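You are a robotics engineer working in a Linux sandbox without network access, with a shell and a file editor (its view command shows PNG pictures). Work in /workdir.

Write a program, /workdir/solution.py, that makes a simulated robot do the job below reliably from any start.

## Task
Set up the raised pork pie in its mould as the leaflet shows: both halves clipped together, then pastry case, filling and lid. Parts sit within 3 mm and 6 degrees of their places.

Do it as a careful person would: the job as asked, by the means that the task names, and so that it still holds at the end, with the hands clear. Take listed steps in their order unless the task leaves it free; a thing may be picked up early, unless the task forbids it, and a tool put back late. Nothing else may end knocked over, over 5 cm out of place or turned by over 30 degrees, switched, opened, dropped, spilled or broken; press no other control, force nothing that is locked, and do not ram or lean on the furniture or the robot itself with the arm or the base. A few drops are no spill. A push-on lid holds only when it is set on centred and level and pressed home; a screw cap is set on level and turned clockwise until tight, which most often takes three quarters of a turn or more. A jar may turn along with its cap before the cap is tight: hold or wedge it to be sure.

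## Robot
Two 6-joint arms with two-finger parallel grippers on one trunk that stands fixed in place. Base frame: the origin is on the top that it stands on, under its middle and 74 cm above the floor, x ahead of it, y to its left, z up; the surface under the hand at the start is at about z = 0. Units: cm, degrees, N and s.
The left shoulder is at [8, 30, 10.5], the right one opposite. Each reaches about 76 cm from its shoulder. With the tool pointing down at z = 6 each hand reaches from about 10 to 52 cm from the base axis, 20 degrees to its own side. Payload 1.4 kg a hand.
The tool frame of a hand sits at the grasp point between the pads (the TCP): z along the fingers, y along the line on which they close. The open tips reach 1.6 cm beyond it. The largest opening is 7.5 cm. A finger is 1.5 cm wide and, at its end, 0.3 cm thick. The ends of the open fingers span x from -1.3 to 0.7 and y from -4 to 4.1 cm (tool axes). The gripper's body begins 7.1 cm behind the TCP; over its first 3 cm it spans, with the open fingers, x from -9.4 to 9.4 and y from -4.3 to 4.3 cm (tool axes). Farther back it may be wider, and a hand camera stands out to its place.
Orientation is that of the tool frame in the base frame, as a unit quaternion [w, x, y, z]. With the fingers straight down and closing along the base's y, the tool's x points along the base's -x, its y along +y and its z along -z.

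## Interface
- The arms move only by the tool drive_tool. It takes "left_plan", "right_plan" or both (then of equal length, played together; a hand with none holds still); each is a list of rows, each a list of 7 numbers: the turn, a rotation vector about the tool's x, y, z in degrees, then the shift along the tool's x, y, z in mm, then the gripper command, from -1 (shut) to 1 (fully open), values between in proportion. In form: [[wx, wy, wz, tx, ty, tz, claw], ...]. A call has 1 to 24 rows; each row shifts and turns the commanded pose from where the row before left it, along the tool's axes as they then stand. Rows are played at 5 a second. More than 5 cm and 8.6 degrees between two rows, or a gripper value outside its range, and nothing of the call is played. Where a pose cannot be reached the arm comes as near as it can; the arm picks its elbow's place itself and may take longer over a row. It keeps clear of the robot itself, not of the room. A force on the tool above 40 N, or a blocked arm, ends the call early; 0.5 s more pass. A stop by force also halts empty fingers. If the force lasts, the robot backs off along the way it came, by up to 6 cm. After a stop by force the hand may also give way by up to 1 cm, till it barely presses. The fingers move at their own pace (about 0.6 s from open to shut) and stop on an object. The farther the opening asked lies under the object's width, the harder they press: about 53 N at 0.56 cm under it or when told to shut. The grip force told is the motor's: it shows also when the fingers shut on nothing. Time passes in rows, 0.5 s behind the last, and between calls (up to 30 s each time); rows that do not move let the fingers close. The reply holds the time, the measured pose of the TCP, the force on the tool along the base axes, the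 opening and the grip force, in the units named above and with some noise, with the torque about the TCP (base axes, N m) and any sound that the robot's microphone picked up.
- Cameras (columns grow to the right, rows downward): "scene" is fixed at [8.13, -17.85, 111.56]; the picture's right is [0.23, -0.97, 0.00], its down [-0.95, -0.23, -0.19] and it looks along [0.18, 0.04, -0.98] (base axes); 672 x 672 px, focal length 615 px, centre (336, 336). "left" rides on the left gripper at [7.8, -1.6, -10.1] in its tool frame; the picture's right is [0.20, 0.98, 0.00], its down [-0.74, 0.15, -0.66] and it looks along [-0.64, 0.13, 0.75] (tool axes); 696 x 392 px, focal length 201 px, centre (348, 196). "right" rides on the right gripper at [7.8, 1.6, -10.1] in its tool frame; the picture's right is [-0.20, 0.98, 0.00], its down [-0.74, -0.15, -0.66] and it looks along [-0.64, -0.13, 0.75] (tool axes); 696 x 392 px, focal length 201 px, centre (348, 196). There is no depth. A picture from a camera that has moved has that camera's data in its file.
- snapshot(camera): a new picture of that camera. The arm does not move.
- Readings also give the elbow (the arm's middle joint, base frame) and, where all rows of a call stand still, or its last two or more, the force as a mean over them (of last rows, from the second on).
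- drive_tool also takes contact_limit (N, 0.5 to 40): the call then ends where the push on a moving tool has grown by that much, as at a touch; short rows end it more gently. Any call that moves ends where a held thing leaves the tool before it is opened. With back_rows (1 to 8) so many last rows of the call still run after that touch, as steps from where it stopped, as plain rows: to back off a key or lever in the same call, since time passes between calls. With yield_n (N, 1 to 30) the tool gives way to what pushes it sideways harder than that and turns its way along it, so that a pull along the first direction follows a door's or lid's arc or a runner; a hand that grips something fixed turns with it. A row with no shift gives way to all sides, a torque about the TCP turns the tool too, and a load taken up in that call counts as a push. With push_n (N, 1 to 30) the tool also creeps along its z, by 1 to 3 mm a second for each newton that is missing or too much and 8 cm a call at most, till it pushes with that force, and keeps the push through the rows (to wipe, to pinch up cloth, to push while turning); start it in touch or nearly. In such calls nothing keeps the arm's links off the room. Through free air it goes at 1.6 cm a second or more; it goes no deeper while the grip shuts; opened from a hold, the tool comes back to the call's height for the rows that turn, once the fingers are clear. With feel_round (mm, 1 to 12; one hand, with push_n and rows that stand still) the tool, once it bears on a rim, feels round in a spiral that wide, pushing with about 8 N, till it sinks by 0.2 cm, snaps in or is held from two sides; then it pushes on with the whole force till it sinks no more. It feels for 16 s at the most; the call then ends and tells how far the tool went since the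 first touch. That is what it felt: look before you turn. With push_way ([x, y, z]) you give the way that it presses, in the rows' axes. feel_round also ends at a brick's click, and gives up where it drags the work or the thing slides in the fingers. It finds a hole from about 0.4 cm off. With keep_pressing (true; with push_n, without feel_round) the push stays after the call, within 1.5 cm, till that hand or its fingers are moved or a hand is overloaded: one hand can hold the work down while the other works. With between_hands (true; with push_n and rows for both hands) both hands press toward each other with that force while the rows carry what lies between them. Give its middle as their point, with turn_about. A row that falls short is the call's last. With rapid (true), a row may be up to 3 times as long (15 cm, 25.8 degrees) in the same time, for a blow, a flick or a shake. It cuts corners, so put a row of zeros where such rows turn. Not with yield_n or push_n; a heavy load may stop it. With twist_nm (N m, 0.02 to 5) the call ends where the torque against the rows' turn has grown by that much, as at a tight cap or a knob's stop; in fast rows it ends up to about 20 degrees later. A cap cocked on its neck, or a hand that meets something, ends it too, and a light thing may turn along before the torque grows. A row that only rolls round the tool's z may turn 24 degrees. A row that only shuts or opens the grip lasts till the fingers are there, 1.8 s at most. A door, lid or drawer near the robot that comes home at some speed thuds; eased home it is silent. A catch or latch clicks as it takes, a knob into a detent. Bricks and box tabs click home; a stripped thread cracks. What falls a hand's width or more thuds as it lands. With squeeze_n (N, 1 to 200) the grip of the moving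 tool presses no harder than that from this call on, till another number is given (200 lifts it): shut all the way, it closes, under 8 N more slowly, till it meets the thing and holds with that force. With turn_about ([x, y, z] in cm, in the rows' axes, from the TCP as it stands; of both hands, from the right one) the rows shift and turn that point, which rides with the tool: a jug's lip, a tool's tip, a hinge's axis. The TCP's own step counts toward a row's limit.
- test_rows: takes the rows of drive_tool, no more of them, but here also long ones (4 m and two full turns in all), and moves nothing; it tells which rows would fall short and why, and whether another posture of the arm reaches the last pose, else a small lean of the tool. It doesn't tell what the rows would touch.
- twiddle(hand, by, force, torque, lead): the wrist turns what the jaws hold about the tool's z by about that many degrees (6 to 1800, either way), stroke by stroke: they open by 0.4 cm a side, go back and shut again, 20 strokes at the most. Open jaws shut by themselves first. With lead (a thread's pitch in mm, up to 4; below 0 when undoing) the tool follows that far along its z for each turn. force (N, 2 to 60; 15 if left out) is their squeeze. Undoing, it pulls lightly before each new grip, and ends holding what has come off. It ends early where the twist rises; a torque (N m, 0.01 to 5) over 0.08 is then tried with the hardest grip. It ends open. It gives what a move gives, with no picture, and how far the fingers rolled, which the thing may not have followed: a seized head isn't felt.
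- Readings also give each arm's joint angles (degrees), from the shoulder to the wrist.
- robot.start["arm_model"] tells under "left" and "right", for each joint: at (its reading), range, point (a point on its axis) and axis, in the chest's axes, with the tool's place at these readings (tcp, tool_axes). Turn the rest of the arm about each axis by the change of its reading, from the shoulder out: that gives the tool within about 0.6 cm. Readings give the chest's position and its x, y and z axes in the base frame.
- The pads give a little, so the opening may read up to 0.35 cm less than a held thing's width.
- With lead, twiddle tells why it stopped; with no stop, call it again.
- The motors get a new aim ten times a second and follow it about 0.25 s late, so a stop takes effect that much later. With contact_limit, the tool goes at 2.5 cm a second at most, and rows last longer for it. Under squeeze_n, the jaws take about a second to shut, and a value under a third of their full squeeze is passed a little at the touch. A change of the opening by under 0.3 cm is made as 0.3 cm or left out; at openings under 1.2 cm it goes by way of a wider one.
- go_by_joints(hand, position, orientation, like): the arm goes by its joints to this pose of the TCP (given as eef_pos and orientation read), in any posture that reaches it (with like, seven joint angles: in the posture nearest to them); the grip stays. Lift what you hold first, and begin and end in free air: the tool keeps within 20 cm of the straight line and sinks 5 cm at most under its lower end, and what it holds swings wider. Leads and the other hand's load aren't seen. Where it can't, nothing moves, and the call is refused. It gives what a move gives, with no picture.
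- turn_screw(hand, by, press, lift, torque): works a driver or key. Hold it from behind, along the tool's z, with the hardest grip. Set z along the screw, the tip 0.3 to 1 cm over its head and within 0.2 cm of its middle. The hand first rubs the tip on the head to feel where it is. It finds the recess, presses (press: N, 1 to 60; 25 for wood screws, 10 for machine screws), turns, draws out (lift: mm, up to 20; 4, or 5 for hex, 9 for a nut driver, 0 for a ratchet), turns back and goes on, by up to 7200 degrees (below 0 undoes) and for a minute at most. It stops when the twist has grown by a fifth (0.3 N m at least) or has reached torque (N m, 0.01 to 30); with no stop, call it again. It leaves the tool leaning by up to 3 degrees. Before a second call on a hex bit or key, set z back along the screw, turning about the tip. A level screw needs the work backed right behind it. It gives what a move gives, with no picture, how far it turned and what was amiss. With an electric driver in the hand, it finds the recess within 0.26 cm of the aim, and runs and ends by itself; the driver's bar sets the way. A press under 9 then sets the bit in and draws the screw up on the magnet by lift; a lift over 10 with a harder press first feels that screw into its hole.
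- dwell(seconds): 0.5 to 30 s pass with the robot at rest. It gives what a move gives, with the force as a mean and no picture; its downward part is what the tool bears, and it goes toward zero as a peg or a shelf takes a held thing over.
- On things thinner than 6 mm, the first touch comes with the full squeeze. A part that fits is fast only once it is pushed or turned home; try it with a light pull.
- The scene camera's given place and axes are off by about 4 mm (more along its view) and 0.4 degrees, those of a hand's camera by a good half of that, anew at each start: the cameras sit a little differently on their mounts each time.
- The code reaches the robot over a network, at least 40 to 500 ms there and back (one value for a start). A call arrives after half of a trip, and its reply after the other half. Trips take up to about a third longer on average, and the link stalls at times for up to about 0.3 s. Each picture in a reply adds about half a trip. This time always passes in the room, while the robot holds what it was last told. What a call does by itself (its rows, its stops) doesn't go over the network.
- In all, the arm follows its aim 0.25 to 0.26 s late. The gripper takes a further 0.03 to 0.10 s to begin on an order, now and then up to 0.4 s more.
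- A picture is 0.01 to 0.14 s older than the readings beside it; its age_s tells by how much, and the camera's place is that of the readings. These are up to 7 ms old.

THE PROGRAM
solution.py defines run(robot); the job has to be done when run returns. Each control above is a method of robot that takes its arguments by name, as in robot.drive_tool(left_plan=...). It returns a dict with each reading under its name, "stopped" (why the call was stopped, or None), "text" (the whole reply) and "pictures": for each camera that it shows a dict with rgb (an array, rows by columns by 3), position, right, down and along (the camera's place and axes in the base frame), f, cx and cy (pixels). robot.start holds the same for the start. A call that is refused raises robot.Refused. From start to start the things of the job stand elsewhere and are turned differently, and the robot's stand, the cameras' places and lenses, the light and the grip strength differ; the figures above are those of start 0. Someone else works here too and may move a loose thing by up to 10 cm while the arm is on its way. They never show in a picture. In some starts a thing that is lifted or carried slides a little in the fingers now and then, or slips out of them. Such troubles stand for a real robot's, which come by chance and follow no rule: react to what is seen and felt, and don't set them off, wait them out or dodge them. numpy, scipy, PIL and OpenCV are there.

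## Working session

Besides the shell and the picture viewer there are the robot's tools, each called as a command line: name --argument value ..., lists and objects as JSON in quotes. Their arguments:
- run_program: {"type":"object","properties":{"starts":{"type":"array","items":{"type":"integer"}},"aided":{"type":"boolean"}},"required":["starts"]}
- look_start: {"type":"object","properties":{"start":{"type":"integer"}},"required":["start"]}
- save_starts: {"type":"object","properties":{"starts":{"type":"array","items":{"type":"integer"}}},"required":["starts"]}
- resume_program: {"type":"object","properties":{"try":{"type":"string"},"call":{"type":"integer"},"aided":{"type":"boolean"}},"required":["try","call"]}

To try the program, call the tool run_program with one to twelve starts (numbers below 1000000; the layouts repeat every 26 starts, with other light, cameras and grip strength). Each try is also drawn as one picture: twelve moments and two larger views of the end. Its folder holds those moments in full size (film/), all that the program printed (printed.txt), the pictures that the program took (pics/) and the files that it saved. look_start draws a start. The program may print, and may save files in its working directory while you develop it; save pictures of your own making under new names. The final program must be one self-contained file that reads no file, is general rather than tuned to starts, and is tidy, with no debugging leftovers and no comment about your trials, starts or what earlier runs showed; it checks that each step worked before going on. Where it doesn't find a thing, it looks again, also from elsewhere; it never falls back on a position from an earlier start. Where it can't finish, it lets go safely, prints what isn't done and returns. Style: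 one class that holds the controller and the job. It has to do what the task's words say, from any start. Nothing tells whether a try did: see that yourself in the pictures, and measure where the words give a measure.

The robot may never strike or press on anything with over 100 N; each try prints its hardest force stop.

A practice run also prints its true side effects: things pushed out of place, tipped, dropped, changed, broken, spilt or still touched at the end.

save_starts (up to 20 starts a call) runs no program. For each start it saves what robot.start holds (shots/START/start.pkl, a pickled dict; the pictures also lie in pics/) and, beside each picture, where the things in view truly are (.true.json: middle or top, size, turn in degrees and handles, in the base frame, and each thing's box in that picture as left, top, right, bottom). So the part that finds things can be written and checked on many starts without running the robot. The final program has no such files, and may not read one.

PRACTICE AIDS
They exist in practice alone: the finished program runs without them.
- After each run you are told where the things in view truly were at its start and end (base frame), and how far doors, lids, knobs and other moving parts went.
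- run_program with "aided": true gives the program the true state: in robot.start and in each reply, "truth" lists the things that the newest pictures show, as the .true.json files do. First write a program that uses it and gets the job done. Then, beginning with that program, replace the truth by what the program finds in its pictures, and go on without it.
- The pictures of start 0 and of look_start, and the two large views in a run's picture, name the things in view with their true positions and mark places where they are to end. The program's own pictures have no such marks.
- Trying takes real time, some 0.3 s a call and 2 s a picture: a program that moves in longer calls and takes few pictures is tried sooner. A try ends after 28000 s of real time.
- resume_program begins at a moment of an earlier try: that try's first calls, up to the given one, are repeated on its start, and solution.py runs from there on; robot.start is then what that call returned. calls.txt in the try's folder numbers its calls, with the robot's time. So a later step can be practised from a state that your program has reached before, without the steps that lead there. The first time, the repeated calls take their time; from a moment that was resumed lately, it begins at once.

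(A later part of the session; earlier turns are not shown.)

```bash
cd /workdir && cat src/e_move.py src/f_plan.py
```

```text
    # ------------------------------------------------------------ moving

    def play(self, hand, aims, **options):
        """Drives a hand through joint aims, a row for each."""
        aims, claw = np.clip(aims, JOINT_LOW + 1, JOINT_HIGH - 1), hand.opening / 3.75 - 1
        poses = [tool_at(hand.arm, aim) for aim in [hand.aim, *aims]]
        steps = [inv(before) @ after for before, after in zip(poses, poses[1:])]
        rows = [[*rotvec(step).tolist(), *(10 * step[:3, 3]).tolist(), claw] for step in steps]
        for first in range(0, len(rows), 24):
            try:
                reply = self.robot.drive_tool(**{hand.side + '_plan': rows[first:first + 24]},
                                              **options)
            except self.robot.Refused as refusal:
                raise Setback(f'a move was refused: {refusal}') from None
            hand.aim = aims[min(first + 24, len(aims)) - 1]
            for each in self.hands:
                self.take_readings(each, reply)
            stop = reply['stopped'] or ''
            if stop:
                hand.aim = hand.read - hand.sag
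            if hand.part and ('left the tool' in stop or hand.width < 0.5 * hand.grip.width):
                lost = self.leave_hand(hand)
                lost.pose, lost.dropped = None, True
                raise Setback(f'the {lost.kind.name} has slipped out')
            if 'left the tool' in stop:
                self.play(hand, aims[norm(aims - hand.aim).argmin():], **options)
                return
            if stop:
                raise Setback(f'a move was stopped: {stop}')

    @staticmethod
    def leave_hand(hand):
        """Notes that the held part has left the fingers here, and gives it."""
        part, hand.part = hand.part, None
        part.pose = part.left_at = hand.pose @ hand.hold
        part.fell = None
        return part

    def arrive(self, hand, aims, target, way, free):
        """Plays aims that bring joints to a target; in free air, notes how far off they stop."""
        steps, last = [], hand.aim
        for aim in aims + [aims[-1], aims[-1], aims[-1] - 0.5 * way * FRICTION]:
            distance, angle = apart(tool_at(hand.arm, last), tool_at(hand.arm, aim))
            steps += list(np.linspace(last, aim, 2 + int(max(distance / 4.4, angle / 7.6)))[1:])
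            last = aim
        self.play(hand, steps)
        if free:
            sag = hand.sag + 0.7 * (np.abs(way) > 0.95) * (hand.read - target)
            hand.sag = np.clip(sag, hand.usual_sag - 0.7, hand.usual_sag + 0.7)

    def glide(self, hand, *goals, pace=2.5, free=True):
        """Moves the tool through poses at about `pace` cm a row, leading each joint's friction."""
        aims, start = [], hand.pose
        for goal in goals:
            turn = joints_for(hand.arm, goal) - joints_for(hand.arm, start)
            distance, angle = apart(start, goal)
            shares = eased(max(distance, max(angle, *np.abs(turn)) / 1.9), pace,
                           1.15 if pace < 1.5 else 1.6)
            way = np.tanh(turn / 0.4)
            for pose in poses_between(hand.arm, start, goal, shares):
                target = joints_for(hand.arm, pose) - hand.offset
                aims.append(target - hand.sag + way * FRICTION)
            start = goal
        self.arrive(hand, aims, target, way, free)

    @staticmethod
    def key_points(hand, pose):
        """Where it matters with the tool at this pose: the held part's foot, or the fingertips."""
        if not hand.part:
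            return apply(pose, [(1.5, 0, 1), (-2.5, 0, 1), (0, 2, 1), (0, -2, 1), (0, 0, -5)])
        long, wide, _ = hand.part.kind.mesh.size / 2
        points = [(long, 0, 0), (-long, 0, 0), (0, wide, 0), (0, -wide, 0), (0, 0, 6)]
        return apply(pose @ hand.hold, hand.part.kind.mesh.middle * (1, 1, 0) + points)

    def misses(self, hand, pose, goal, tolerance):
        """Errors of the key points, in tolerances; these are given as (level, height)."""
        errors = self.key_points(hand, goal) - self.key_points(hand, pose)
        return errors * np.outer((1, 1, 1, 1, 0.3), 1 / np.array(tolerance)[[0, 0, 1]])

    def joint_effects(self, hand, pose, tolerance=(1, 1)):
        """What a degree of each joint does to the key points, in tolerances."""
        joints = joints_for(hand.arm, pose)
        return 10 * np.stack([self.misses(hand, pose, tool_at(hand.arm, joints + 0.1 * one), tolerance)
                              for one in np.eye(6)], axis=-1)

    def best_turn(self, hand, goal, tolerance, choices):
        """The turn of the first choice of joints that comes close to the goal, else of the last."""
        misses = self.misses(hand, hand.pose, goal, tolerance).ravel()
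        effects = self.joint_effects(hand, hand.pose, tolerance).reshape(-1, 6)
        for joints in map(list, choices):
            turn = np.zeros(6)
            turn[joints] = np.linalg.lstsq(effects[:, joints], misses, rcond=None)[0]
            if norm((misses - effects @ turn).reshape(-1, 3)).max() < 0.6:
                break
        return turn

    def nudge(self, hand, turn, away=UP, free=True, run_up=RUN_UP):
        """Turns some joints a little. Each comes in from the side that lies `away` from harm."""
        clearing = away @ self.joint_effects(hand, hand.pose)[:4].mean(0)
        way = np.where(clearing > 0.03, -1, 1) * (np.abs(turn) > 0.08)
        back = np.minimum(turn * way, 0) - RUN_UP - FRICTION
        start = np.where((way != 0) & (turn * way < run_up), hand.read + way * back - hand.sag,
                         hand.aim)
        end = np.where(way != 0, hand.read + turn + way * FRICTION - hand.sag, hand.aim)
        aims = [*np.linspace(hand.aim, start, 3)[1:],
                *np.linspace(start, end, 3 + int(np.abs(end - start).max() / 0.6))]
        self.arrive(hand, aims, hand.read + turn, way, free)

    def settle(self, hand, goal, tolerance, away=UP):
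        """Brings the tool to a near pose by the readings, with as few joints as will do."""
        choices = sorted((joints for size in range(1, 7)
                          for joints in itertools.combinations(range(6), size)),
                         key=lambda joints: sum((3, 2, 2.5, 1, 1, 0.5)[i] for i in joints))
        for _ in range(3):
            if norm(self.misses(hand, hand.pose, goal, tolerance)).max() < 1:
                return
            self.nudge(hand, self.best_turn(hand, goal, tolerance, choices), away)

    def short_of(self, hand, goal, step, joints):
        """The pose from which these joints alone shift the key points by `step` to the goal."""
        turn = np.zeros(6)
        effects = self.joint_effects(hand, goal)[:4].mean(0)
        turn[joints] = np.linalg.lstsq(effects[:, joints], step, rcond=0.1)[0]
        return tool_at(hand.arm, joints_for(hand.arm, goal) - turn)

    def dip(self, hand, depth, run_up=RUN_UP):
        """Lowers the tool by the shoulder alone, which keeps it from straying sideways."""
        turn = self.best_turn(hand, shift(z=-depth) @ hand.pose, (1, 0.02), [SHOULDER])
        self.nudge(hand, turn, free=False, run_up=run_up)

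    def set_fingers(self, hand, opening, rows=2, **options):
        hand.opening = min(opening, 7.5)
        self.play(hand, [hand.aim] * rows, **options)

    # ------------------------------------------------------------ keeping clear

    def obstacles(self, hand, leave_out=()):
        """Points on everything that this hand has to keep clear of."""
        clouds = [apply(part.pose, part.kind.points) for part in self.standing(leave_out)]
        clouds += [apply(self.board, BOARD_POINTS), POLE_POINTS]
        other = self.other(hand)
        *links, tool = links_at(other.arm, other.read + other.offset)
        clouds += [apply(link, LINK_POINTS) for link in links[:2]] + [other.arm.foot + FOOT_POINTS]
        clouds.append(apply(tool @ shift(x=-1, z=-26), LINK_POINTS * (1.8, 1, 1)))
        return np.vstack(clouds)

    def clearance(self, hand, tool, opening, obstacles):
        """The least gap between the hand and the obstacles, the top and the leaflet behind."""
        low, high = hand_boxes(opening)
        corners = apply(tool, np.vstack([np.where(pick, low, high)
                                         for pick in itertools.product((0, 1), repeat=3)]))
        along, behind, height = apply(inv(self.board), corners).T
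        to_leaflet = (17.2 + 0.36 * height - behind)[np.abs(along) < 28].min(initial=3)
        elbow = links_at(hand.arm, joints_for(hand.arm, tool))[1][:3, 3]
        return min(box_gap(low, high, apply(inv(tool), obstacles)), to_leaflet,
                   (height - self.ground(corners)).min(), norm(elbow[:2]) - 9,
                   -1 if meets_itself(hand.arm, tool) else 3)

    def load_clearance(self, mesh, pose, obstacles):
        """The least gap between a carried part and the obstacles or the top."""
        corners = apply(pose, mesh.corners)
        low, high = mesh.corners.min(0, keepdims=True), mesh.corners.max(0, keepdims=True)
        return min(box_gap(low, high, apply(inv(pose), obstacles)),
                   (corners[:, 2] - self.ground(corners)).min())

    def travel(self, hand, goal):
        """Goes to a pose over the lowest way that is clear."""
        obstacles, arm = self.obstacles(hand), hand.arm

        def raised(pose, height, radius=None):
            pose = shift(z=max(0, height - pose[2, 3])) @ pose
            away = unit((pose[:3, 3] - arm.foot)[:2])
            if radius:
                pose[:2, 3] = arm.foot[:2] + radius * away
            for _ in range(8):
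                if meets_itself(arm, pose):
                    pose[:2, 3] += away
            return within_reach(arm, pose)

        def room_along(way):
            least = math.inf
            for start, end in zip(way, way[1:]):
                shares = np.linspace(0, 1, 3 + int(np.dot(apart(start, end), (0.5, 0.12))))
                for pose in poses_between(arm, start, end, shares):
                    least = min(least, 1.3 + 0.2 * slack(arm, pose),
                                self.clearance(hand, pose, max(hand.width, hand.opening), obstacles))
                    if hand.part:
                        least = min(least, self.load_clearance(hand.mesh, pose @ hand.hold, obstacles))
                    if least < 0.3:
                        return least
            return least

        lowest, best, most = min(hand.pose[2, 3], goal[2, 3]) if hand.part else 12.5, None, 0.3
        for height, radius in itertools.product(np.arange(min(lowest, 25), 26, 1.5), (None, 27)):
            way = [raised(hand.pose, height), raised(goal, height)]
            if radius:
                way[1:1] = raised(hand.pose, height, radius), raised(goal, height, radius)
            room = room_along(way)
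            if room > most:
                best, most = [hand.pose, *way, goal], room
            if room > 1.2:
                break
        if best is None:
            raise Setback('there is no clear way')
        stops = [end for start, end in zip(best, best[1:]) if sum(apart(start, end)) > 0.1]
        if stops:
            self.sweep(hand, stops)

    def sweep(self, hand, stops):
        """Makes a long move, over which the tool tends to stay as far from its reading as it was."""
        def error():
            return (hand.pose - tool_at(hand.arm, hand.read))[:3, 3]

        before = error()
        self.glide(hand, *stops, pace=2 if hand.part else 3.5)
        self.locate(hand, frame((before - error()) * (0.5, 0.5, 0.8)) @ hand.pose)
        hand.usual_sag = hand.sag

    @staticmethod
    def beside_foot(hand, bearing):
        """A pose high over the top, swung outward from straight ahead by the bearing."""
        turn = (0, 0, bearing * np.sign(hand.arm.foot[1]))
        return frame(hand.arm.foot, turn) @ shift(x=27, z=6) @ POINTING_DOWN

    def choose_berth(self, hand, view):
        """Finds where a parked arm hides least of the top from the scene camera."""
        spots = apply(self.board, [(x, y, 2) for x in range(-36, 37, 3) for y in range(-21, 22, 3)])

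        def merit(bearing):
            covers = self.arm_covers(hand, joints_for(hand.arm, self.beside_foot(hand, bearing)))
            return in_sight(view, spots, covers).sum() - 0.01 * bearing

        hand.berth = self.beside_foot(hand, max((100, 115, 130), key=merit))

    def park(self, hand):
        if apart(hand.pose, hand.berth)[0] > 5:
            self.travel(hand, hand.berth)

    # ------------------------------------------------------------ planning

    def placed(self, sort):
        return [part for part in self.parts if part.kind is sort and part.placed]

    def middle_of(self, poses):
        """The mean place and heading of things that lie in line with the base, at its foot."""
        poses = [inv(self.base.pose) @ pose for pose in poses]
        turn = np.mean([(heading(pose) + 90) % 180 - 90 for pose in poses])
        return self.base.pose @ frame(np.mean(poses, axis=0)[:3, 3] * (1, 1, 0), (0, 0, turn))

    def seats(self, part):
        """The poses at which a part goes in, given how the parts before it stand."""
        sort = part.kind
        guides = self.placed(HALF) if sort in (CLIP, CASE) else [self.base] + (
            self.placed(HALF) * 2 if sort is HALF else self.placed(CASE))
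        middle = self.middle_of([guide.pose for guide in guides or [self.base]])
        seats = [middle @ spin(z=turn) @ PLACES[sort.name] for turn in (0, 180)]
        rivals = [other for other in self.standing([part])
                  if other.kind is sort and self.is_at_mould(other)]
        return [seat for seat in seats if all(apart(seat, other.pose)[1] > 90 for other in rivals)]

    def place_near(self, sort, pose):
        """The leaflet's place for a thing that is near it."""
        return min((self.base.pose @ spin(z=turn) @ PLACES[sort.name] for turn in (0, 180)),
                   key=lambda place: apart(place, pose)[1])

    def misfit(self, part):
        """How far a part's middle is from its place, and how far it is turned."""
        middle = frame(part.kind.mesh.middle)
        return apart(self.place_near(part.kind, part.pose) @ middle, part.pose @ middle)

    @staticmethod
    def strain(hand, poses, margin):
        """A cost for working near the joints' limits; infinite within the margin of one."""
        least = math.inf
        for pose in poses:
            least = min(least, slack(hand.arm, pose))
            if least < margin:
                return math.inf
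        return 25 / (least + 1)

    def seat_strain(self, hand, sort, hold, seat, margin=5):
        heights = (sort.mouth + 0.8, sort.drop)
        return self.strain(hand, (shift(z=up) @ seat @ inv(hold) for up in heights), margin)

    @staticmethod
    def way_out(tool):
        """The steepest way up along the faces of the fingers."""
        return unit(UP - tool[2, 1] * tool[:3, 1])

    def backed_off(self, tool, distance):
        return frame(distance * self.way_out(tool)) @ tool

    @staticmethod
    def drawn_back(tool):
        """A tool that lies on its side, drawn level off what it has held."""
        return frame(-4 * unit(tool[:3, 2] * (1, 1, 0))) @ tool

    def takes(self, pose, grips, margin=5, rolls=(0, -7, 7, -14, 14)):
        """The reachable ways to take hold of a part at this pose, the best first."""
        takes = []
        for hand, grip in itertools.product(self.hands, grips):
            for roll in rolls:
                on_part = grip.pose @ frame((0, 0, 1), (roll, 0, 0)) @ shift(z=-1)
                tool = pose @ on_part
                if tool[2, 2] > -0.4:
                    break
                cost = self.strain(hand, (tool, self.backed_off(tool, 2.5)), margin)
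                if cost < math.inf:
                    cost += grip.cost + (roll / 3) ** 2 + sum(grip is one for one in self.tried_grips)
                    takes.append(Record(hand=hand, grip=grip, on_part=on_part, cost=cost))
                    break
        return sorted(takes, key=lambda take: take.cost)

    def has_room(self, hand, tool, opening, obstacles, gap=0.3):
        return all(self.clearance(hand, self.backed_off(tool, up), opening, obstacles) > gap
                   for up in (0, 2.5))

    def ways_to_seat(self, part, pose, margin=5, **choice):
        """The takes from which the part can go straight to a seat, the best first."""
        sort, seats, ways = part.kind, self.seats(part), []
        for take in self.takes(pose, sort.grips, margin, **choice):
            for seat in seats:
                hold = inv(take.grip.pose)
                cost = take.cost + self.seat_strain(take.hand, sort, hold, seat, margin)
                if cost < math.inf:
                    ways.append(Record(**{**vars(take), 'cost': cost, 'seat': seat}))
        return sorted(ways, key=lambda way: way.cost)

    def free_spots(self, part, obstacles):
        """Places on the board where the part can stand for a while, the roomiest first."""
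        spots = apply(self.board, [(x, y, BOARD_TOP) for x in range(-24, 25, 3)
                                   for y in range(-12, 13, 3)])
        upright = obstacles[(obstacles[:, 2] > BOARD_TOP + 0.2) & (obstacles[:, 2] < 12), :2]
        room = np.array([norm(upright - spot[:2]).min() for spot in spots])
        return [spots[i] for i in np.argsort(-room) if room[i] > part.kind.mesh.size[1] / 2 + 1.5]

    def stopovers(self, part, hand, grip, hold):
        """Poses to stand a held part at, each with the pose to let it go at."""
        sort, obstacles = part.kind, self.obstacles(hand, [part])
        upright = obstacles[obstacles[:, 2] > BOARD_TOP + 0.2]
        low, high = sort.mesh.corners.min(0, keepdims=True), sort.mesh.corners.max(0, keepdims=True)
        by_its_ends = abs(hold[1, 2]) > 0.8
        lean = -math.copysign(sort.topple, hold[2, 1]) if by_its_ends else 0
        extra, gap = (0.7, 0.1) if by_its_ends else (2, 0.4 if grip.rest is None else 0.1)
        stance = (np.eye(4) if grip.rest is None else grip.rest) @ frame(-sort.mesh.middle)
        stance[2, 3] -= apply(stance, sort.mesh.corners)[:, 2].min()
        for spot, yaw in itertools.product(self.free_spots(part, obstacles), range(0, 360, 20)):
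            rest = frame(spot, (0, 0, yaw)) @ stance
            release = rest @ spin(x=lean)
            release[2, 3] += spot[2] + 0.2 * by_its_ends - apply(release, sort.mesh.corners)[:, 2].min()
            tool = release @ inv(hold)
            leaving = shift(z=2) @ (self.drawn_back(tool) if by_its_ends else tool)
            if (self.strain(hand, (tool, shift(z=2) @ tool), 7) < math.inf
                    and slack(hand.arm, leaving) > 2
                    and self.on_level_ground(sort, rest, 0.8 if sort is HALF else 1.8)
                    and box_gap(low, high, apply(inv(rest), upright)) > 1.5
                    and self.has_room(hand, tool, grip.width + extra, obstacles, gap)):
                yield rest, release

    def on_level_ground(self, sort, pose, margin):
        spokes = sort.mesh.corners - sort.mesh.middle
        points = sort.mesh.corners + margin * unit(spokes * (1, 1, 0))
        return np.ptp(self.ground(apply(pose, points))) == 0

    def is_roomy(self, take, pose, obstacles, gap=0.3):
        return self.has_room(take.hand, pose @ take.on_part, take.grip.opening,
                             obstacles[take.hand.side], gap)

    def straight_way(self, part, pose, obstacles, **choice):
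        """The best take from which a part at this pose can go straight to a seat, or None."""
        sort = part.kind
        for way in self.ways_to_seat(part, pose, **choice):
            tool = shift(z=sort.drop) @ way.seat @ way.grip.pose
            if self.is_roomy(way, pose, obstacles) and self.clearance(
                    way.hand, tool, way.grip.width + 0.8, obstacles[way.hand.side]) > 0.05:
                return way
        return None

    def good_stopover(self, part, hand, grip, hold):
        """A pose to let the held part go at, from which it can be taken to its seat; or None."""
        obstacles = {each.side: self.obstacles(each, [part]) for each in self.hands}
        for rest, release in self.stopovers(part, hand, grip, hold):
            if (self.straight_way(part, rest, obstacles, margin=8, rolls=(0,)) if grip.rest is None
                    else any(self.is_roomy(take, rest, obstacles, 0.1)
                             for take in self.takes(rest, part.kind.lying_grips, 12, (0,)))):
                return release
        return None

    def tell_ends_apart(self, part):
        """Takes a lying part to have fallen away from where it stood, or else off the board."""
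        centre = apply(part.pose, part.kind.centre)
        if part.fell is None and part.left_at is not None:
            part.fell = unit(centre - apply(part.left_at, part.kind.mesh.middle * (1, 1, 0)))
        elif part.fell is None:
            place = apply(inv(self.board), centre)[:2]
            axis = np.argmax(np.abs(place) - (28, 14))
            part.fell = self.board[:3, axis] * np.sign(place[axis])
        poses = [part.pose @ twin @ flip for twin in part.kind.twins for flip in part.kind.flips]
        part.pose = max(poses, key=lambda pose: pose[:3, 2] @ part.fell + 2 * pose[2, 1])
        part.fell = part.pose[:3, 2]

    def stands_plainly(self, part):
        """Whether it is sure how a part stands. The filling's outline tells little of its tilt."""
        return part.kind is not FILLING or (is_flat(part.pose)
                                            and self.on_level_ground(FILLING, part.pose, 0.8))

    def truing_take(self, part, obstacles):
        """The take at a part's place whose fingers best push it there as they shut; or None."""
        place = self.place_near(part.kind, part.pose)
        error = apply(part.pose - place, part.kind.centre)
        takes = [take for take in self.takes(place, part.kind.grips, rolls=(0,))
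                 if self.is_roomy(take, place, obstacles, 0.1)]
        return min(takes, default=None, key=lambda take: take.cost + 30 * norm(
            np.cross(error, (place @ take.on_part)[:3, 1])))

    def choose_take(self, part):
        """How to take a part: for its seat if that can be, else for a stopover; or None."""
        sort = part.kind
        obstacles = {hand.side: self.obstacles(hand, [part]) for hand in self.hands}
        if self.is_down(part):
            return self.truing_take(part, obstacles)
        if tilt(part.pose) > 55:
            self.tell_ends_apart(part)
            grips = sort.lying_grips + sort.turning_grips
        else:
            way = self.stands_plainly(part) and self.straight_way(part, part.pose, obstacles)
            if way:
                return way
            grips = sort.grips + sort.spare_grips
        for margin, gap in ((5, 0.2), (2, 0.05)):
            for take in self.takes(part.pose, grips, margin):
                if self.is_roomy(take, part.pose, obstacles, gap) and self.good_stopover(
                        part, take.hand, take.grip, inv(take.grip.pose)) is not None:
                    take.seat = None
                    return take
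        return None

    def lookout(self, part, take):
        """The hand to look at a part with, and its pose: over the take, if there is one."""
        if take:
            hand, pose = take.hand, self.backed_off(part.pose @ take.on_part, 6)
        else:
            centre = apply(part.pose, part.kind.centre)
            hand = min(self.hands, key=lambda hand: norm(centre - hand.arm.foot))
            x, y, _ = centre - hand.arm.foot
            pose = (frame(hand.arm.foot, (0, 0, math.degrees(math.atan2(y, x))))
                    @ shift(x=np.clip(math.hypot(x, y), 20, 52), z=2) @ POINTING_DOWN)
        return hand, within_reach(hand.arm, pose)
```

```bash
cd /workdir && cat dev/harness.py stub.py build.sh; cat tools/sum.sh tools/log.sh
```

```text
"""dev only: records replies, logs what the controller does, saves overlays."""
import pickle,traceback,time,os,zlib,json
from dbg import *
import pie
class Rec:
    def __init__(s,robot):s.r=robot;s.start=robot.start;s.Refused=robot.Refused;s.drop=None;s.calls=[];s.truth=robot.start.get('truth');s.last=robot.start
    def __getattr__(s,n):
        def f(**k):
            key=[q for q in k if q.endswith('_plan')]
            drop=n=='drive_tool' and s.drop is not None and s.drop[0]-len(k[key[0]])<=0
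            if n=='drive_tool' and s.drop is not None:
                s.drop[0]-=len(k[key[0]])
                if drop:
                    for row in k[key[0]][-3:]:row[6]=s.drop[1]
                    s.drop=None
            r=getattr(s.r,n)(**k)
            if drop:r=dict(r);r['stopped']='injected: the held thing left the tool'
            s.calls.append((n,k,r));s.truth=r.get('truth') or s.truth
            if 'clock' in r:s.last=r
            return r
        return f
class Replay:
    class Refused(Exception):pass
    def __init__(s,path):s.start,s.log=pickle.load(open(path,'rb'));s.i=0
    def __getattr__(s,n):
        def f(**k):
            if s.i>=len(s.log):raise SystemExit('end of log')
            m,k0,r=s.log[s.i];s.i+=1
            if m!=n or k.get('camera')!=k0.get('camera'):raise SystemExit(f'diverged at {s.i}')
            return r
        return f
def f6(T):return '[%.2f %.2f %.2f|%.1f %.1f %.1f]'%(*T[:3,3],*rotvec(T))
def nm(p):return p.kind.name.split()[1]
class Dev(pie.PieMaker):
    def __init__(s,robot,out='.'):
        s.out=out;s.f=open(out+'/dev.log','w');s.depth=0;s.n=0;s.states=[];os.makedirs(out+'/ov',exist_ok=True);super().__init__(robot);s.cfg=json.load(open('/workdir/dev/inject.json'));s.rng=np.random.default_rng(zlib.crc32(robot.start['pictures']['scene']['rgb'].tobytes()))
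    def say(s,*a):print('%3d'%len(s.robot.calls),' '*s.depth,*a,file=s.f,flush=True)
    def save(s,v,items,text):
        v=pie.Record(**{**vars(v),'mask':None});k=len(s.robot.calls);cv2.imwrite(f'{s.out}/ov/{k:03d}.jpg',draw(v,items,2,None,f'{k} {text}')[...,::-1],[1,92])
    def look(s,hand,*stages):
        before=hand.pose;s.view=None;watched=[p for ps,*_ in stages for p in ps];g=hand.part and hand.grasp
        try:return super().look(hand,*stages)
        finally:
            v=s.view;t=f'look {hand.side[0]} fix {norm(hand.pose[:3,3]-before[:3,3]):.2f} brd {s.bs:.2f}';T=s.robot.truth
            def err(kind,pose):
                e=T and vs_truth(s,pie.Record(kind=kind,pose=pose),T)
                return ' e(%.1f %.1f %.1f %.0f %d/%d)'%(*e[0],e[1],*e[2]) if e else ''
            items=[(BOARD,s.board,(0,255,255))]+[(p.kind.mesh,p.pose) for p in watched if p.pose is not None]
            if hand.part:
                t+=f' held {hand.support:.2f} at {f6(inv(s.base.pose)@hand.pose@hand.hold)}{err(hand.part.kind,hand.pose@hand.hold)} Fz{hand.force[2]}';items.append((hand.mesh,hand.pose@hand.hold,(0,0,255)))
                if hand.grasp is not g:t+=' SLID'+f6(hand.grasp@inv(g)) if sum(apart(hand.grasp,g))>.02 else ''
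            for p in watched:
                if p.pose is None:continue
                q=inv(s.base.pose if p.placed else s.board)@p.pose
                t+=f' {nm(p)} {getattr(p,"support",0):.2f}/{getattr(p,"shown",0):.1f}[%.2f %.2f %.1f]'%(*q[:2,3],heading(q))+(err(p.kind,p.pose) if not hand.part and p is watched[-1] else '')
            s.say(t)
            if v is not None:s.save(v,items,'')
            s.states.append(dict(call=len(s.robot.calls),side=hand.side,cam=hand.pose@hand.mount,tool=hand.pose,width=hand.width,board=s.board,held=hand.part and (nm(hand.part),hand.pose@hand.hold),grasp=g,parts=[(nm(p),p.pose,p.placed) for p in s.standing()]))
    def snapshot(s,c):s.view=super().snapshot(c);return s.view
    bs=0
    def register(s,*a,**k):r=super().register(*a,**k);s.bs=r.support;return r
    def inspect(s,hand,part):
        r=super().inspect(hand,part);e=s.robot.truth and vs_truth(s,part,s.robot.truth)
        s.say('inspect',nm(part),'%.2f'%s.rating,f6(inv(s.board)@part.pose),'e(%.1f %.1f %.1f %.0f %d/%d)'%(*e[0],e[1],*e[2]) if e else '');s.save(s.view,[(BOARD,s.board,(0,255,255)),(part.kind.mesh,part.pose)],'inspect');return r
    def seated_fit(s,v,p):r=super().seated_fit(v,p);s.rating=r.rating;p.support=r.support;return r
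    def resting_fit(s,*a):r=super().resting_fit(*a);s.rating=r.rating;return r
    def check_unmoved(s,v,p):
        super().check_unmoved(v,p);s.say(' unmoved' if p.placed else 'DOUBT moved',nm(p),'s%.2f'%p.support,f6(inv(s.base.pose)@p.pose))
    def take_stock(s,v):
        super().take_stock(v);t=[]
        for p in [s.base]+s.parts:
            if p.placed or any(p is h.part for h in s.hands):continue
            e=p.pose is not None and s.robot.truth and vs_truth(s,p,s.robot.truth)
            if p.pose is None:t.append(nm(p)+' MISSING')
            elif e and (norm(e[0])>1.4 or abs(e[1])>8 or abs(e[2][0]-e[2][1])>9):t.append(f'{nm(p)} off {e[0].round(0)} {e[1]:.0f} {e[2]}')
        s.say('stock',*t);s.save(v,[(BOARD,s.board,(0,255,255))]+[(p.kind.mesh,p.pose) for p in s.standing()],'stock')
    def choose_take(s,part):
        t=super().choose_take(part)
        if not t:s.say('take',nm(part),'NONE');return t
        s.say('take',nm(part),t.hand.side,'%.1f'%t.cost,f6(t.on_part@POINTING_DOWN),'TRUE-UP' if not hasattr(t,'seat') else 'aside' if t.seat is None else '',joints_for(t.hand.arm,part.pose@t.on_part).round());return t
    def nudge(s,hand,turn,*a,**k):
        r=hand.read;super().nudge(hand,turn,*a,**k);s.say(' nudge',' '.join('J%d %.2f(%+.2f)'%(i+1,turn[i],hand.read[i]-r[i]-turn[i]) for i in range(6) if turn[i] or abs(hand.read[i]-r[i])>.15))
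    def glide(s,hand,*goals,**k):
        super().glide(hand,*goals,**k);s.say(' glide',hand.side[0],len(goals),goals[-1][:3,3].round(),'miss',hand.pose[:3,3]-goals[-1][:3,3])
    def set_fingers(s,hand,o,*a,**k):
        super().set_fingers(hand,o,*a,**k);s.say('fingers',round(o,2),'->',hand.width,s.robot.last[hand.side+'_grasp_force'],'N')
    def back_off(s):
        import sys;s.setbacks+=1;s.say('SETBACK',sys.exc_info()[1]);super().back_off()
    def check_stay(s,v,part):
        s.focus(v,[part]);a=rated_fit(v,part.kind,part.pose,FLAT,.2).support;b=s.search(v,part,part.pose[:3,3],14) if a<.55 else None
        s.say(' stay',nm(part),'%.2f'%a,b and '%.2f at %.1f'%(b.rating,norm(apply(b.pose-part.pose,part.kind.centre))));super().check_stay(v,part)
    def is_seated(s,part):
        r=super().is_seated(part)
        if s.is_at_mould(part):s.say('SEATED',nm(part),part.placed,'s%.2f'%getattr(part,'support',0),'%.2f %.1f'%s.misfit(part),f6(inv(s.base.pose)@part.pose),'TRUE',true_on_base(s.robot.truth))
        return r
    def sweep(s,hand,stops):
        k=hand.part and nm(hand.part)
        if k and s.cfg.get(k) and tilt(hand.pose@hand.hold)<30 and hand.grip.rest is None and any(hand.grip is g for g in hand.part.kind.grips):
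            s.cfg[k]-=1;s.inject=s.rng.uniform(*s.cfg.get('frac',(.3,1)))
        super().sweep(hand,stops)
    inject=0
    def step(s):
        if s.setbacks>=s.cfg.get('max',7):raise RuntimeError('too many setbacks')
        if s.cfg.get('until') and s.to_do() and nm(s.next_part())==s.cfg['until']:raise RuntimeError('far enough')
        super().step()
    setbacks=0
    def hunt(s,part):
        s.say('HUNT',nm(part));s.setbacks+=2;super().hunt(part)
    def facing_fit(s,v,part,pose):
        r=super().facing_fit(v,part,pose);s.say(' facing','x',r.pose[:3,0].round(1),'z',r.pose[:3,2].round(1),'s%.2f'%r.support);return r
    def play(s,hand,aims,**k):
        if s.inject:
            aims=aims[:max(4,int(len(aims)*s.inject))];s.say('INJECT',nm(hand.part),'%.2f'%s.inject);s.inject=0;s.setbacks-=1
            if len(aims)%24 in(1,2):aims=aims[:-2]
            s.robot.drop=[len(aims),min(1,(hand.grip.width+1.5)/3.75-1)]
            try:super().play(hand,aims,**k)
            finally:hand.aim=np.clip(aims[-1],JOINT_LOW+1,JOINT_HIGH-1)
        super().play(hand,aims,**k)
        for line in s.robot.last['text'].split('\n'):
            if any(w in line.lower() for w in('sound','heard','microphone','short','click','thud')):s.say('!!',line[:200])
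def go(robot,out='.',main=None):
    r=Rec(robot);m=Dev(r,out)
    try:main(m) if main else m.run()
    except Exception as e:
        m.say(traceback.format_exc());print('FAILED',repr(e)[:300])
    finally:
        if not isinstance(robot,Replay):pickle.dump((r.start,r.calls),open(out+'/calls.pkl','wb'))
        pickle.dump(m.states,open(out+'/states.pkl','wb'))
import sys
sys.path.insert(0,'/workdir/dev')
import harness
def run(robot): harness.go(robot)
#!/bin/sh
cd /workdir/src && cat [a-z]_*.py > ../dev/pie.py
#!/bin/sh
# sum.sh RUNNO : setbacks and seats of each try
for d in /workdir/runs/$1*/; do echo "== $(basename $d) $(tail -1 $d/dev.log | cut -c1-4)"; grep -h "SETBACK\|SEATED\|Error\|INJECT\|HUNT\|DOUBT\|!!\|stock .*\(MISS\|off\)" $d/dev.log | sed 's/  */ /g; s/SEATED \([a-z]*\) True/\1/; s/-0\.0\([] |)]\)/0\1/g; s/0\.0\([] |)]\)/0\1/g;s/\([^0-9]\)0\./\1./g; s/a move was stopped: stopped in//; s/; the commanded pose.*//;s/array//g' | awk '{ if ($0 ~ /TRUE/ && $2!="lid") { n=substr($2,1,3); if ($2=="SEATED") n=substr($3,1,3); split($0,a,"TRUE"); s=""; r=a[2]; while (match(r, n "\\([^)]*\\)")) { s=s " " substr(r,RSTART+3,RLENGTH-3); r=substr(r,RSTART+RLENGTH)}; print a[1] "T" s } else print }' | cut -c1-${W:-220}; done
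#!/bin/sh
# log.sh run from to : compact log
awk -v a=${2:-0} -v b=${3:-99999} '$1>=a && $1<=b' runs/$1*/dev.log | grep -v "${SKIP:-glide\|nudge\|stay}" | sed 's/look \([rl]\) fix/\1/; s/ brd//; s/  */ /g; s/-0\.0\([] |)]\)/0\1/g; s/0\.0\([] |)]\)/0\1/g;s/\([^0-9]\)0\./\1./g' | cut -c1-${W:-200}
```

```bash
cd /workdir && ./build.sh && cp stub.py solution.py && cat dev/inject.json
```

```text
{"clip":3,"until":"case","frac":[0.25,1.0],"max":6}
```

run_program --starts '[9,13,15]' --aided true

```text
start 9: the program ran to its end; ended at 1642 s after 548 calls; force stops 0; side effects: gm clip1 is still touched; picture: runs/030_start9/film.png
truly, at the start (base frame, cm): mould half middle [40.8, 28.0, 4.1], turned -127.0 degrees; mould half middle [44.5, 9.2, 4.1], turned -105.0 degrees; mould clip middle [24.5, 16.0, 4.3], turned -90.0 degrees; mould clip middle [24.5, -10.0, 4.3], turned -90.0 degrees; pastry case middle [45.8, -16.0, 4.3], turned -112.0 degrees; pork filling middle [20.2, -6.5, 3.6], turned 92.0 degrees; pastry lid middle [33.5, -17.0, 3.7], turned -90.0 degrees; mould base middle [34.0, 3.0, 1.9], turned -90.0 degrees; red prep board middle [34.0, 3.0, 1.8], turned -90.0 degrees; pork pie leaflet middle [64.0, 6.1, 13.3], turned -97.0 degrees
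truly, at the end (base frame, cm): mould half middle [33.1, 3.1, 4.4], turned 81.0 degrees; mould half middle [37.3, 1.8, 4.4], turned -109.0 degrees; mould clip middle [27.0, 11.7, 4.3], turned -93.0 degrees; mould clip middle [34.2, -3.5, 16.5], turned -97.0 degrees; pastry case middle [45.8, -16.0, 4.3], turned -112.0 degrees; pork filling middle [20.2, -6.5, 3.6], turned 92.0 degrees; pastry lid middle [33.5, -17.0, 3.7], turned -90.0 degrees; mould base middle [34.8, 2.7, 1.9], turned -94.0 degrees; red prep board middle [34.0, 3.0, 1.8], turned -90.0 degrees; pork pie leaflet middle [64.0, 6.1, 13.3], turned -97.0 degrees
Setback: the mould clip has slipped out.
Setback: the mould clip has slipped out.
Setback: the hand cannot be lined up.
The mould half seems to have left its place.
Setback: the hand cannot be lined up.
Setback: the fingers missed the mould half.
Setback: the mould half has slipped out.
Setback: the mould clip has slipped out.
The mould half is 1.0 cm and 2 degrees off its place.
Setback: the mould half cannot be reached.
The mould clip is 0.7 cm and 1 degrees off its place.
Setback: the mould clip does not go in.
FAILED RuntimeError('too many setbacks')

start 13: the program ran to its end; ended at 1142 s after 383 calls; force stops 0; side effects: none; picture: runs/030_start13/film.png
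truly, at the start (base frame, cm): mould half middle [27.9, 1.2, 3.8], turned 106.0 degrees; mould half middle [36.7, -8.0, 4.1], turned -90.0 degrees; mould clip middle [19.5, -14.0, 4.3], turned -90.0 degrees; mould clip middle [19.5, -40.0, 4.3], turned -90.0 degrees; pastry case middle [38.5, -47.0, 4.3], turned -90.0 degrees; pork filling middle [18.8, -54.2, 3.6], turned 146.0 degrees; pastry lid middle [28.5, -47.0, 3.7], turned -90.0 degrees; mould base middle [29.0, -27.0, 1.9], turned -90.0 degrees; red prep board middle [29.0, -27.0, 1.8], turned -90.0 degrees
truly, at the end (base frame, cm): mould half middle [27.5, -27.0, 4.4], turned 91.0 degrees; mould half middle [30.9, -26.9, 4.4], turned -89.0 degrees; mould clip middle [29.2, -28.2, 2.8], turned -63.0 degrees; mould clip middle [36.0, -5.7, 2.3], turned 54.0 degrees; pastry case middle [38.5, -47.0, 4.3], turned -90.0 degrees; pork filling middle [18.8, -54.2, 3.6], turned 146.0 degrees; pastry lid middle [28.5, -47.0, 3.7], turned -90.0 degrees; mould base middle [29.1, -27.0, 1.9], turned -90.0 degrees; red prep board middle [29.0, -27.0, 1.8], turned -90.0 degrees; pork pie leaflet middle [58.0, -20.0, 13.3], turned -83.0 degrees
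Setback: the mould clip has slipped out.
Setback: the mould clip has slipped out.
Setback: the mould clip has slipped out.
Setback: the mould clip has slipped out.
Setback: the mould half keeps moving.
Setback: the mould half keeps moving.
Setback: the mould half keeps moving.
Setback: the mould half keeps moving.
Setback: the hand cannot be lined up.
FAILED RuntimeError('too many setbacks')

start 15: the program ran to its end; ended at 1173 s after 387 calls; force stops 0; side effects: none; picture: runs/030_start15/film.png
truly, at the start (base frame, cm): mould half middle [25.0, 0.8, 4.1], turned -83.0 degrees; mould half middle [40.9, 19.7, 4.1], turned 89.0 degrees; mould clip middle [24.5, 16.0, 4.3], turned -90.0 degrees; mould clip middle [24.5, -10.0, 4.3], turned -90.0 degrees; pastry case middle [44.0, -13.2, 4.3], turned -66.0 degrees; pork filling middle [43.6, -26.6, 3.1], turned 50.0 degrees; pastry lid middle [33.5, -17.0, 3.7], turned -90.0 degrees; mould base middle [34.0, 3.0, 1.9], turned -90.0 degrees; red prep board middle [34.0, 3.0, 1.8], turned -90.0 degrees; pork pie leaflet middle [65.7, 8.9, 13.3], turned -88.0 degrees
truly, at the end (base frame, cm): mould half middle [35.8, 2.9, 4.4], turned -91.0 degrees; mould half middle [32.4, 3.0, 4.4], turned 89.0 degrees; mould clip middle [40.7, 27.5, 4.3], turned 83.0 degrees; mould clip middle [34.0, -3.2, 4.6], turned -90.0 degrees; pastry case middle [44.0, -13.2, 4.3], turned -66.0 degrees; pork filling middle [43.6, -26.6, 3.0], turned 49.0 degrees; pastry lid middle [33.5, -17.0, 3.7], turned -90.0 degrees; mould base middle [34.0, 3.0, 1.9], turned -90.0 degrees; red prep board middle [34.0, 3.0, 1.8], turned -90.0 degrees; pork pie leaflet middle [65.7, 8.9, 13.3], turned -88.0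 degrees
Setback: the mould clip has slipped out.
Setback: the mould clip has slipped out.
Setback: the mould clip has slipped out.
Setback: the hand cannot be lined up.
Setback: the hand cannot be lined up.
Setback: the mould clip is not where it was.
Setback: the fingers missed the mould clip.
Setback: the fingers missed the mould clip.
Setback: the fingers missed the mould clip.
FAILED RuntimeError('too many setbacks')
```

```bash
cd /workdir && tools/sum.sh 030
```

```text
== 030_start13 
 41 half s.50 .08 .2 [.07 -.05 .30|0 0 179.8] T (0 .05 0 0/0)
 84 half s.47 .13 .9 [-.10 -.03 .30|0 0 .9] T (0 -.15 0 1/0) (-.1 -.05 0 1/0)
100 INJECT clip .75
103 SETBACK the mould clip has slipped out
108 stock clip off [-. . .] 35 (90, 90)
112 half s.49 .18 1.3 [-.01 -.18 .30|.1 .1 -178.7] T (0 -.15 0 1/0) (-.1 -.05 0 1/0)
116 stock clip off [-. . .] 35 (90, 90)
120 half s.53 .12 1.6 [-.05 -.06 .30|.1 -.1 1.6] T (0 -.15 0 1/0) (-.1 -.05 0 1/0)
124 stock clip off [-. . .] 35 (90, 90)
149 stock clip off [-. . .] -71 (90, 90)
188 INJECT clip .46
190 SETBACK the mould clip has slipped out
195 stock clip off [ . -. .] 42 (90, 90)
199 half s.47 .19 1.4 [-.01 -.18 .30|.1 .1 -178.6] T (0 -.15 0 1/0) (-.1 -.05 0 1/0)
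203 stock clip off [ . -. .] 42 (90, 90)
207 half s.55 .10 1.4 [-.05 -.05 .30|.1 -.1 1.4] T (0 -.15 0 1/0) (-.1 -.05 0 1/0)
211 stock clip off [ . -. .] 42 (90, 90)
238 stock clip off [-. . .] 16 (90, 90)
253 SETBACK the mould clip has slipped out
259 stock clip off [-. . .] 66 (90, 90)
270 INJECT clip .83
272 SETBACK the mould clip has slipped out
277 stock clip MISSING clip off [-. . .] 64 (90, 90)
281 half s.49 .03 1.7 [.06 -.02 .30|.1 -.1 1.7] T (.1 -.25 0 0/0) (0 -.05 0 1/0)
285 stock clip MISSING clip off [-. . .] 64 (90, 90)
289 SEATED half False s.51 .34 .1 [.13 -.32 .30|0 0 -179.9] T (.1 -.25 0 0/0) (0 -.05 0 1/0)
292 SEATED half False s.51 .32 .1 [.00 -.32 .30|0 0 179.9] T (.1 -.25 0 0/0) (0 -.05 0 1/0)
295 SEATED half False s.53 .32 .2 [.14 -.29 .30|0 0 179.8] T (.1 -.25 0 0/0) (0 -.05 0 1/0)
298 SEATED half False s.50 .30 0 [.04 -.30 .30|0 0 -180] T (.1 -.25 0 0/0) (0 -.05 0 1/0)
298 SETBACK the mould half keeps moving
302 stock clip MISSING clip off [-. . .] 64 (90, 90)
306 SEATED half False s.53 .32 .2 [.11 -.30 .30|0 0 -179.8] T (.1 -.25 0 0/0) (0 -.05 0 1/0)
309 SEATED half False s.50 .29 .2 [.01 -.29 .30|0 0 -179.8] T (.1 -.25 0 0/0) (0 -.05 0 1/0)
312 SEATED half False s.52 .34 .1 [.13 -.31 .30|0 0 -179.9] T (.1 -.25 0 0/0) (0 -.05 0 1/0)
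315 SEATED half False s.50 .30 0 [.03 -.29 .30|0 0 -180] T (.1 -.25 0 0/0) (0 -.05 0 1/0)
315 SETBACK the mould half keeps moving
319 stock clip MISSING clip off [-. . .] 64 (90, 90)
323 SEATED half False s.49 .36 .1 [.16 -.32 .30|.1 .1 -180] T (.1 -.25 0 0/0) (0 -.05 0 1/0)
326 SEATED half False s.49 .29 .1 [.03 -.29 .30|0 0 179.9] T (.1 -.25 0 0/0) (0 -.05 0 1/0)
329 SEATED half False s.52 .35 .4 [.17 -.31 .30|-.1 -.1 179.7] T (.1 -.25 0 0/0) (0 -.05 0 1/0)
332 SEATED half False s.51 .29 0 [.04 -.29 .30|0 0 180] T (.1 -.25 0 0/0) (0 -.05 0 1/0)
332 SETBACK the mould half keeps moving
336 stock clip MISSING clip off [-. . .] 64 (90, 90)
340 SEATED half False s.53 .35 .9 [.21 -.30 .30|-.1 -.1 179.1] T (.1 -.25 0 0/0) (0 -.05 0 1/0)
343 SEATED half False s.51 .30 0 [.02 -.30 .30|0 0 -180] T (.1 -.25 0 0/0) (0 -.05 0 1/0)
346 SEATED half False s.51 .33 .4 [.11 -.31 .30|.1 .1 -179.6] T (.1 -.25 0 0/0) (0 -.05 0 1/0)
349 SEATED half False s.51 .30 .2 [.03 -.30 .30|0 0 179.8] T (.1 -.25 0 0/0) (0 -.05 0 1/0)
349 SETBACK the mould half keeps moving
353 stock clip MISSING clip off [-. . .] 64 (90, 90)
357 SEATED half False s.52 .33 .2 [.14 -.30 .30|-.1 -.1 179.9] T (.1 -.25 0 0/0) (0 -.05 0 1/0)
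360 SEATED half False s.51 .32 .1 [.05 -.32 .30|0 0 179.9] T (.1 -.25 0 0/0) (0 -.05 0 1/0)
363 SEATED half False s.54 .34 .5 [.17 -.30 .30|-.1 -.1 179.5] T (.1 -.25 0 0/0) (0 -.05 0 1/0)
366 SEATED half False s.52 .27 .5 [.09 -.26 .30|-.1 -.1 179.5] T (.1 -.25 0 0/0) (0 -.05 0 1/0)
382 SETBACK the hand cannot be lined up
 if s.setbacks>=s.cfg.get('max',7):raise RuntimeError('too many setbacks')
RuntimeError: too many setbacks
== 030_start15 
 47 half s.46 .06 .1 [-.03 .04 .30|0 0 .1] T (.1 .05 0 0/0)
 83 half s.50 .14 .5 [-.12 -.05 .30|0 0 179.5] T (.1 .05 0 0/0) (-.1 .05 0 -1/0)
101 INJECT clip .53
102 SETBACK the mould clip has slipped out
111 half s.52 .11 .4 [-.01 .12 .30|.3 0 -.2] T (.1 .05 0 0/0) (-.1 .05 0 -1/0)
119 half s.51 .17 .5 [-.15 -.05 .30|.1 -.4 179.6] T (.1 .05 0 0/0) (-.1 .05 0 -1/0)
135 INJECT clip .28
136 SETBACK the mould clip has slipped out
145 half s.55 .14 .3 [-.03 .15 .30|.3 0 -.2] T (.1 .05 0 0/0) (-.1 .05 0 -1/0)
153 half s.50 .18 .6 [-.15 -.07 .30|.1 -.4 179.5] T (.1 .05 0 0/0) (-.1 .05 0 -1/0)
170 INJECT clip .90
172 SETBACK the mould clip has slipped out
176 stock clip off [ 1. -. -.] 178 (0, 0)
180 SEATED half False s.52 .33 .6 [-.31 -.04 .30|.1 -.4 179.4] T (.1 .05 0 0/0) (-.1 .05 0 -1/0)
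196 SETBACK the hand cannot be lined up
202 stock clip off [ 1. -. -.] 178 (0, 0)
206 half s.52 .13 .3 [-.03 .14 .30|.3 .1 -.2] T (.1 .05 0 0/0) (-.2 -.25 0 -1/0)
210 stock clip off [ 1. -. -.] 178 (0, 0)
214 SEATED half False s.51 .34 .4 [-.15 -.31 .30|0 0 -179.6] T (.1 .05 0 0/0) (-.2 -.25 0 -1/0)
230 SETBACK the hand cannot be lined up
235 stock clip off [ 1. -. -.] 178 (0, 0)
238 SEATED half False s.54 .29 .8 [-.26 -.07 .30|0 0 179.2] T (.1 .15 0 -1/0) (0 .05 0 -1/0)
249 half s.52 .10 .7 [.09 -.06 .30|0 0 179.3] T (.1 .15 0 -1/0) (0 .05 0 -1/0)
253 stock clip off [ 1. -. -.] 178 (0, 0)
288 clip s.57 .05 .4 [6.19 -.02 .30|.3 .1 -.3] T (.05 0 0 0/0)
291 stock clip off [ 1. -. -.] 178 (0, 0)
327 SETBACK the mould clip is not where it was
345 SETBACK the fingers missed the mould clip
364 SETBACK the fingers missed the mould clip
370 stock clip off [ . . -.] -171 (0, 0)
385 SETBACK the fingers missed the mould clip
 if s.setbacks>=s.cfg.get('max',7):raise RuntimeError('too many setbacks')
RuntimeError: too many setbacks
== 030_start9 
 39 half s.53 .14 1.2 [-.10 -.03 .30|0 -.3 178.8] T (-.1 .05 0 -1/0)
 82 half s.45 .01 1.4 [-.04 .01 .30|.2 0 -1.4] T (-.1 -.15 0 0/0) (.1 -.05 0 -1/0)
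 99 INJECT clip .47
100 SETBACK the mould clip has slipped out
110 half s.43 .17 .7 [-.09 -.12 .30|0 0 179.3] T (-.1 -.15 0 0/0) (.1 -.05 0 -1/0)
119 half s.49 .01 1.7 [-.05 .01 .30|.2 0 -1.6] T (-.1 -.15 0 0/0) (.1 -.05 0 -1/0)
137 INJECT clip .47
138 SETBACK the mould clip has slipped out
147 half s.42 .16 .5 [-.17 -.02 .30|0 0 -179.5] T (-.1 -.15 0 0/0) (.1 -.05 0 -1/0)
155 SEATED half False s.38 .36 .5 [-.30 .22 .30|0 0 -.5] T (-.1 -.15 0 0/0) (.1 -.05 0 -1/0)
171 SETBACK the hand cannot be lined up
177 stock half off [ 3. . -.] 179 (0, 0)
181 SEATED half False s.36 .36 .5 [-.37 -.02 .30|0 0 -179.5] T (-.1 -.15 0 0/0)
197 SETBACK the hand cannot be lined up
203 stock half off [ 3. -. -.] -179 (0, 0)
207 half s.49 .20 2.2 [-.13 .04 .30|0 0 177.8] T (-.2 .05 0 -2/0)
211 stock half off [ 3. -. -.] -179 (0, 0)
226 SETBACK the fingers missed the mould half
232 stock half off [-. 1. .] -13 (94, 93)
253 SETBACK the mould half has slipped out
330 half s.45 .14 1.9 [-.16 .09 .30|.3 0 -1.8] T (-.2 -.05 0 -2/0) (0 -.05 0 -2/0)
346 INJECT clip .41
347 SETBACK the mould clip has slipped out
356 SEATED half False s.23 .31 1.3 [-.34 .10 .30|0 0 -178.7] T (-.2 -.05 0 -2/0) (0 -.05 0 -2/0)
370 SEATED half False s.50 1.02 1.9 [-.44 -.80 .74|-.3 1.1 178.2] T (-.33 -.78 0 -2/0) (.7 1.3 0 -14/0)
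375 stock half off [-2. . -.] 11 (0, 0)
379 SEATED half False s.63 1.48 14.5 [.27 1.39 .34|.4 0 -14.5] T (-.33 -.78 0 -2/0) (.7 1.3 0 -14/0)
379 SETBACK the mould half cannot be reached
384 stock half MISSING half off [-2. . -.] 12 (0, 0)
388 SEATED half False s.25 .39 1.5 [.04 -.38 .30|0 0 -178.5] T (-.33 -.78 0 -2/0) (.7 1.3 0 -14/0)
401 half s.44 .16 .5 [.01 -.16 .30|0 0 179.5] T (-.28 -.07 0 -5/0) (.6 1.2 0 -13/0)
406 stock half off [-2. . -.] 11 (0, 0)
410 half s.32 .25 0 [-.04 -.24 .30|0 0 0] T (-.28 -.07 0 -5/0) (.6 1.2 0 -13/0)
483 SEATED clip False s.51 .67 .8 [6.74 -.31 .30|.3 0 -.7] T (.59 -.33 0 -1/0)
491 SEATED clip False s.59 .70 1.7 [6.79 -.29 .30|.3 0 -1.6] T (.59 -.33 0 -1/0)
547 SETBACK the mould clip does not go in
 if s.setbacks>=s.cfg.get('max',7):raise RuntimeError('too many setbacks')
RuntimeError: too many setbacks
```

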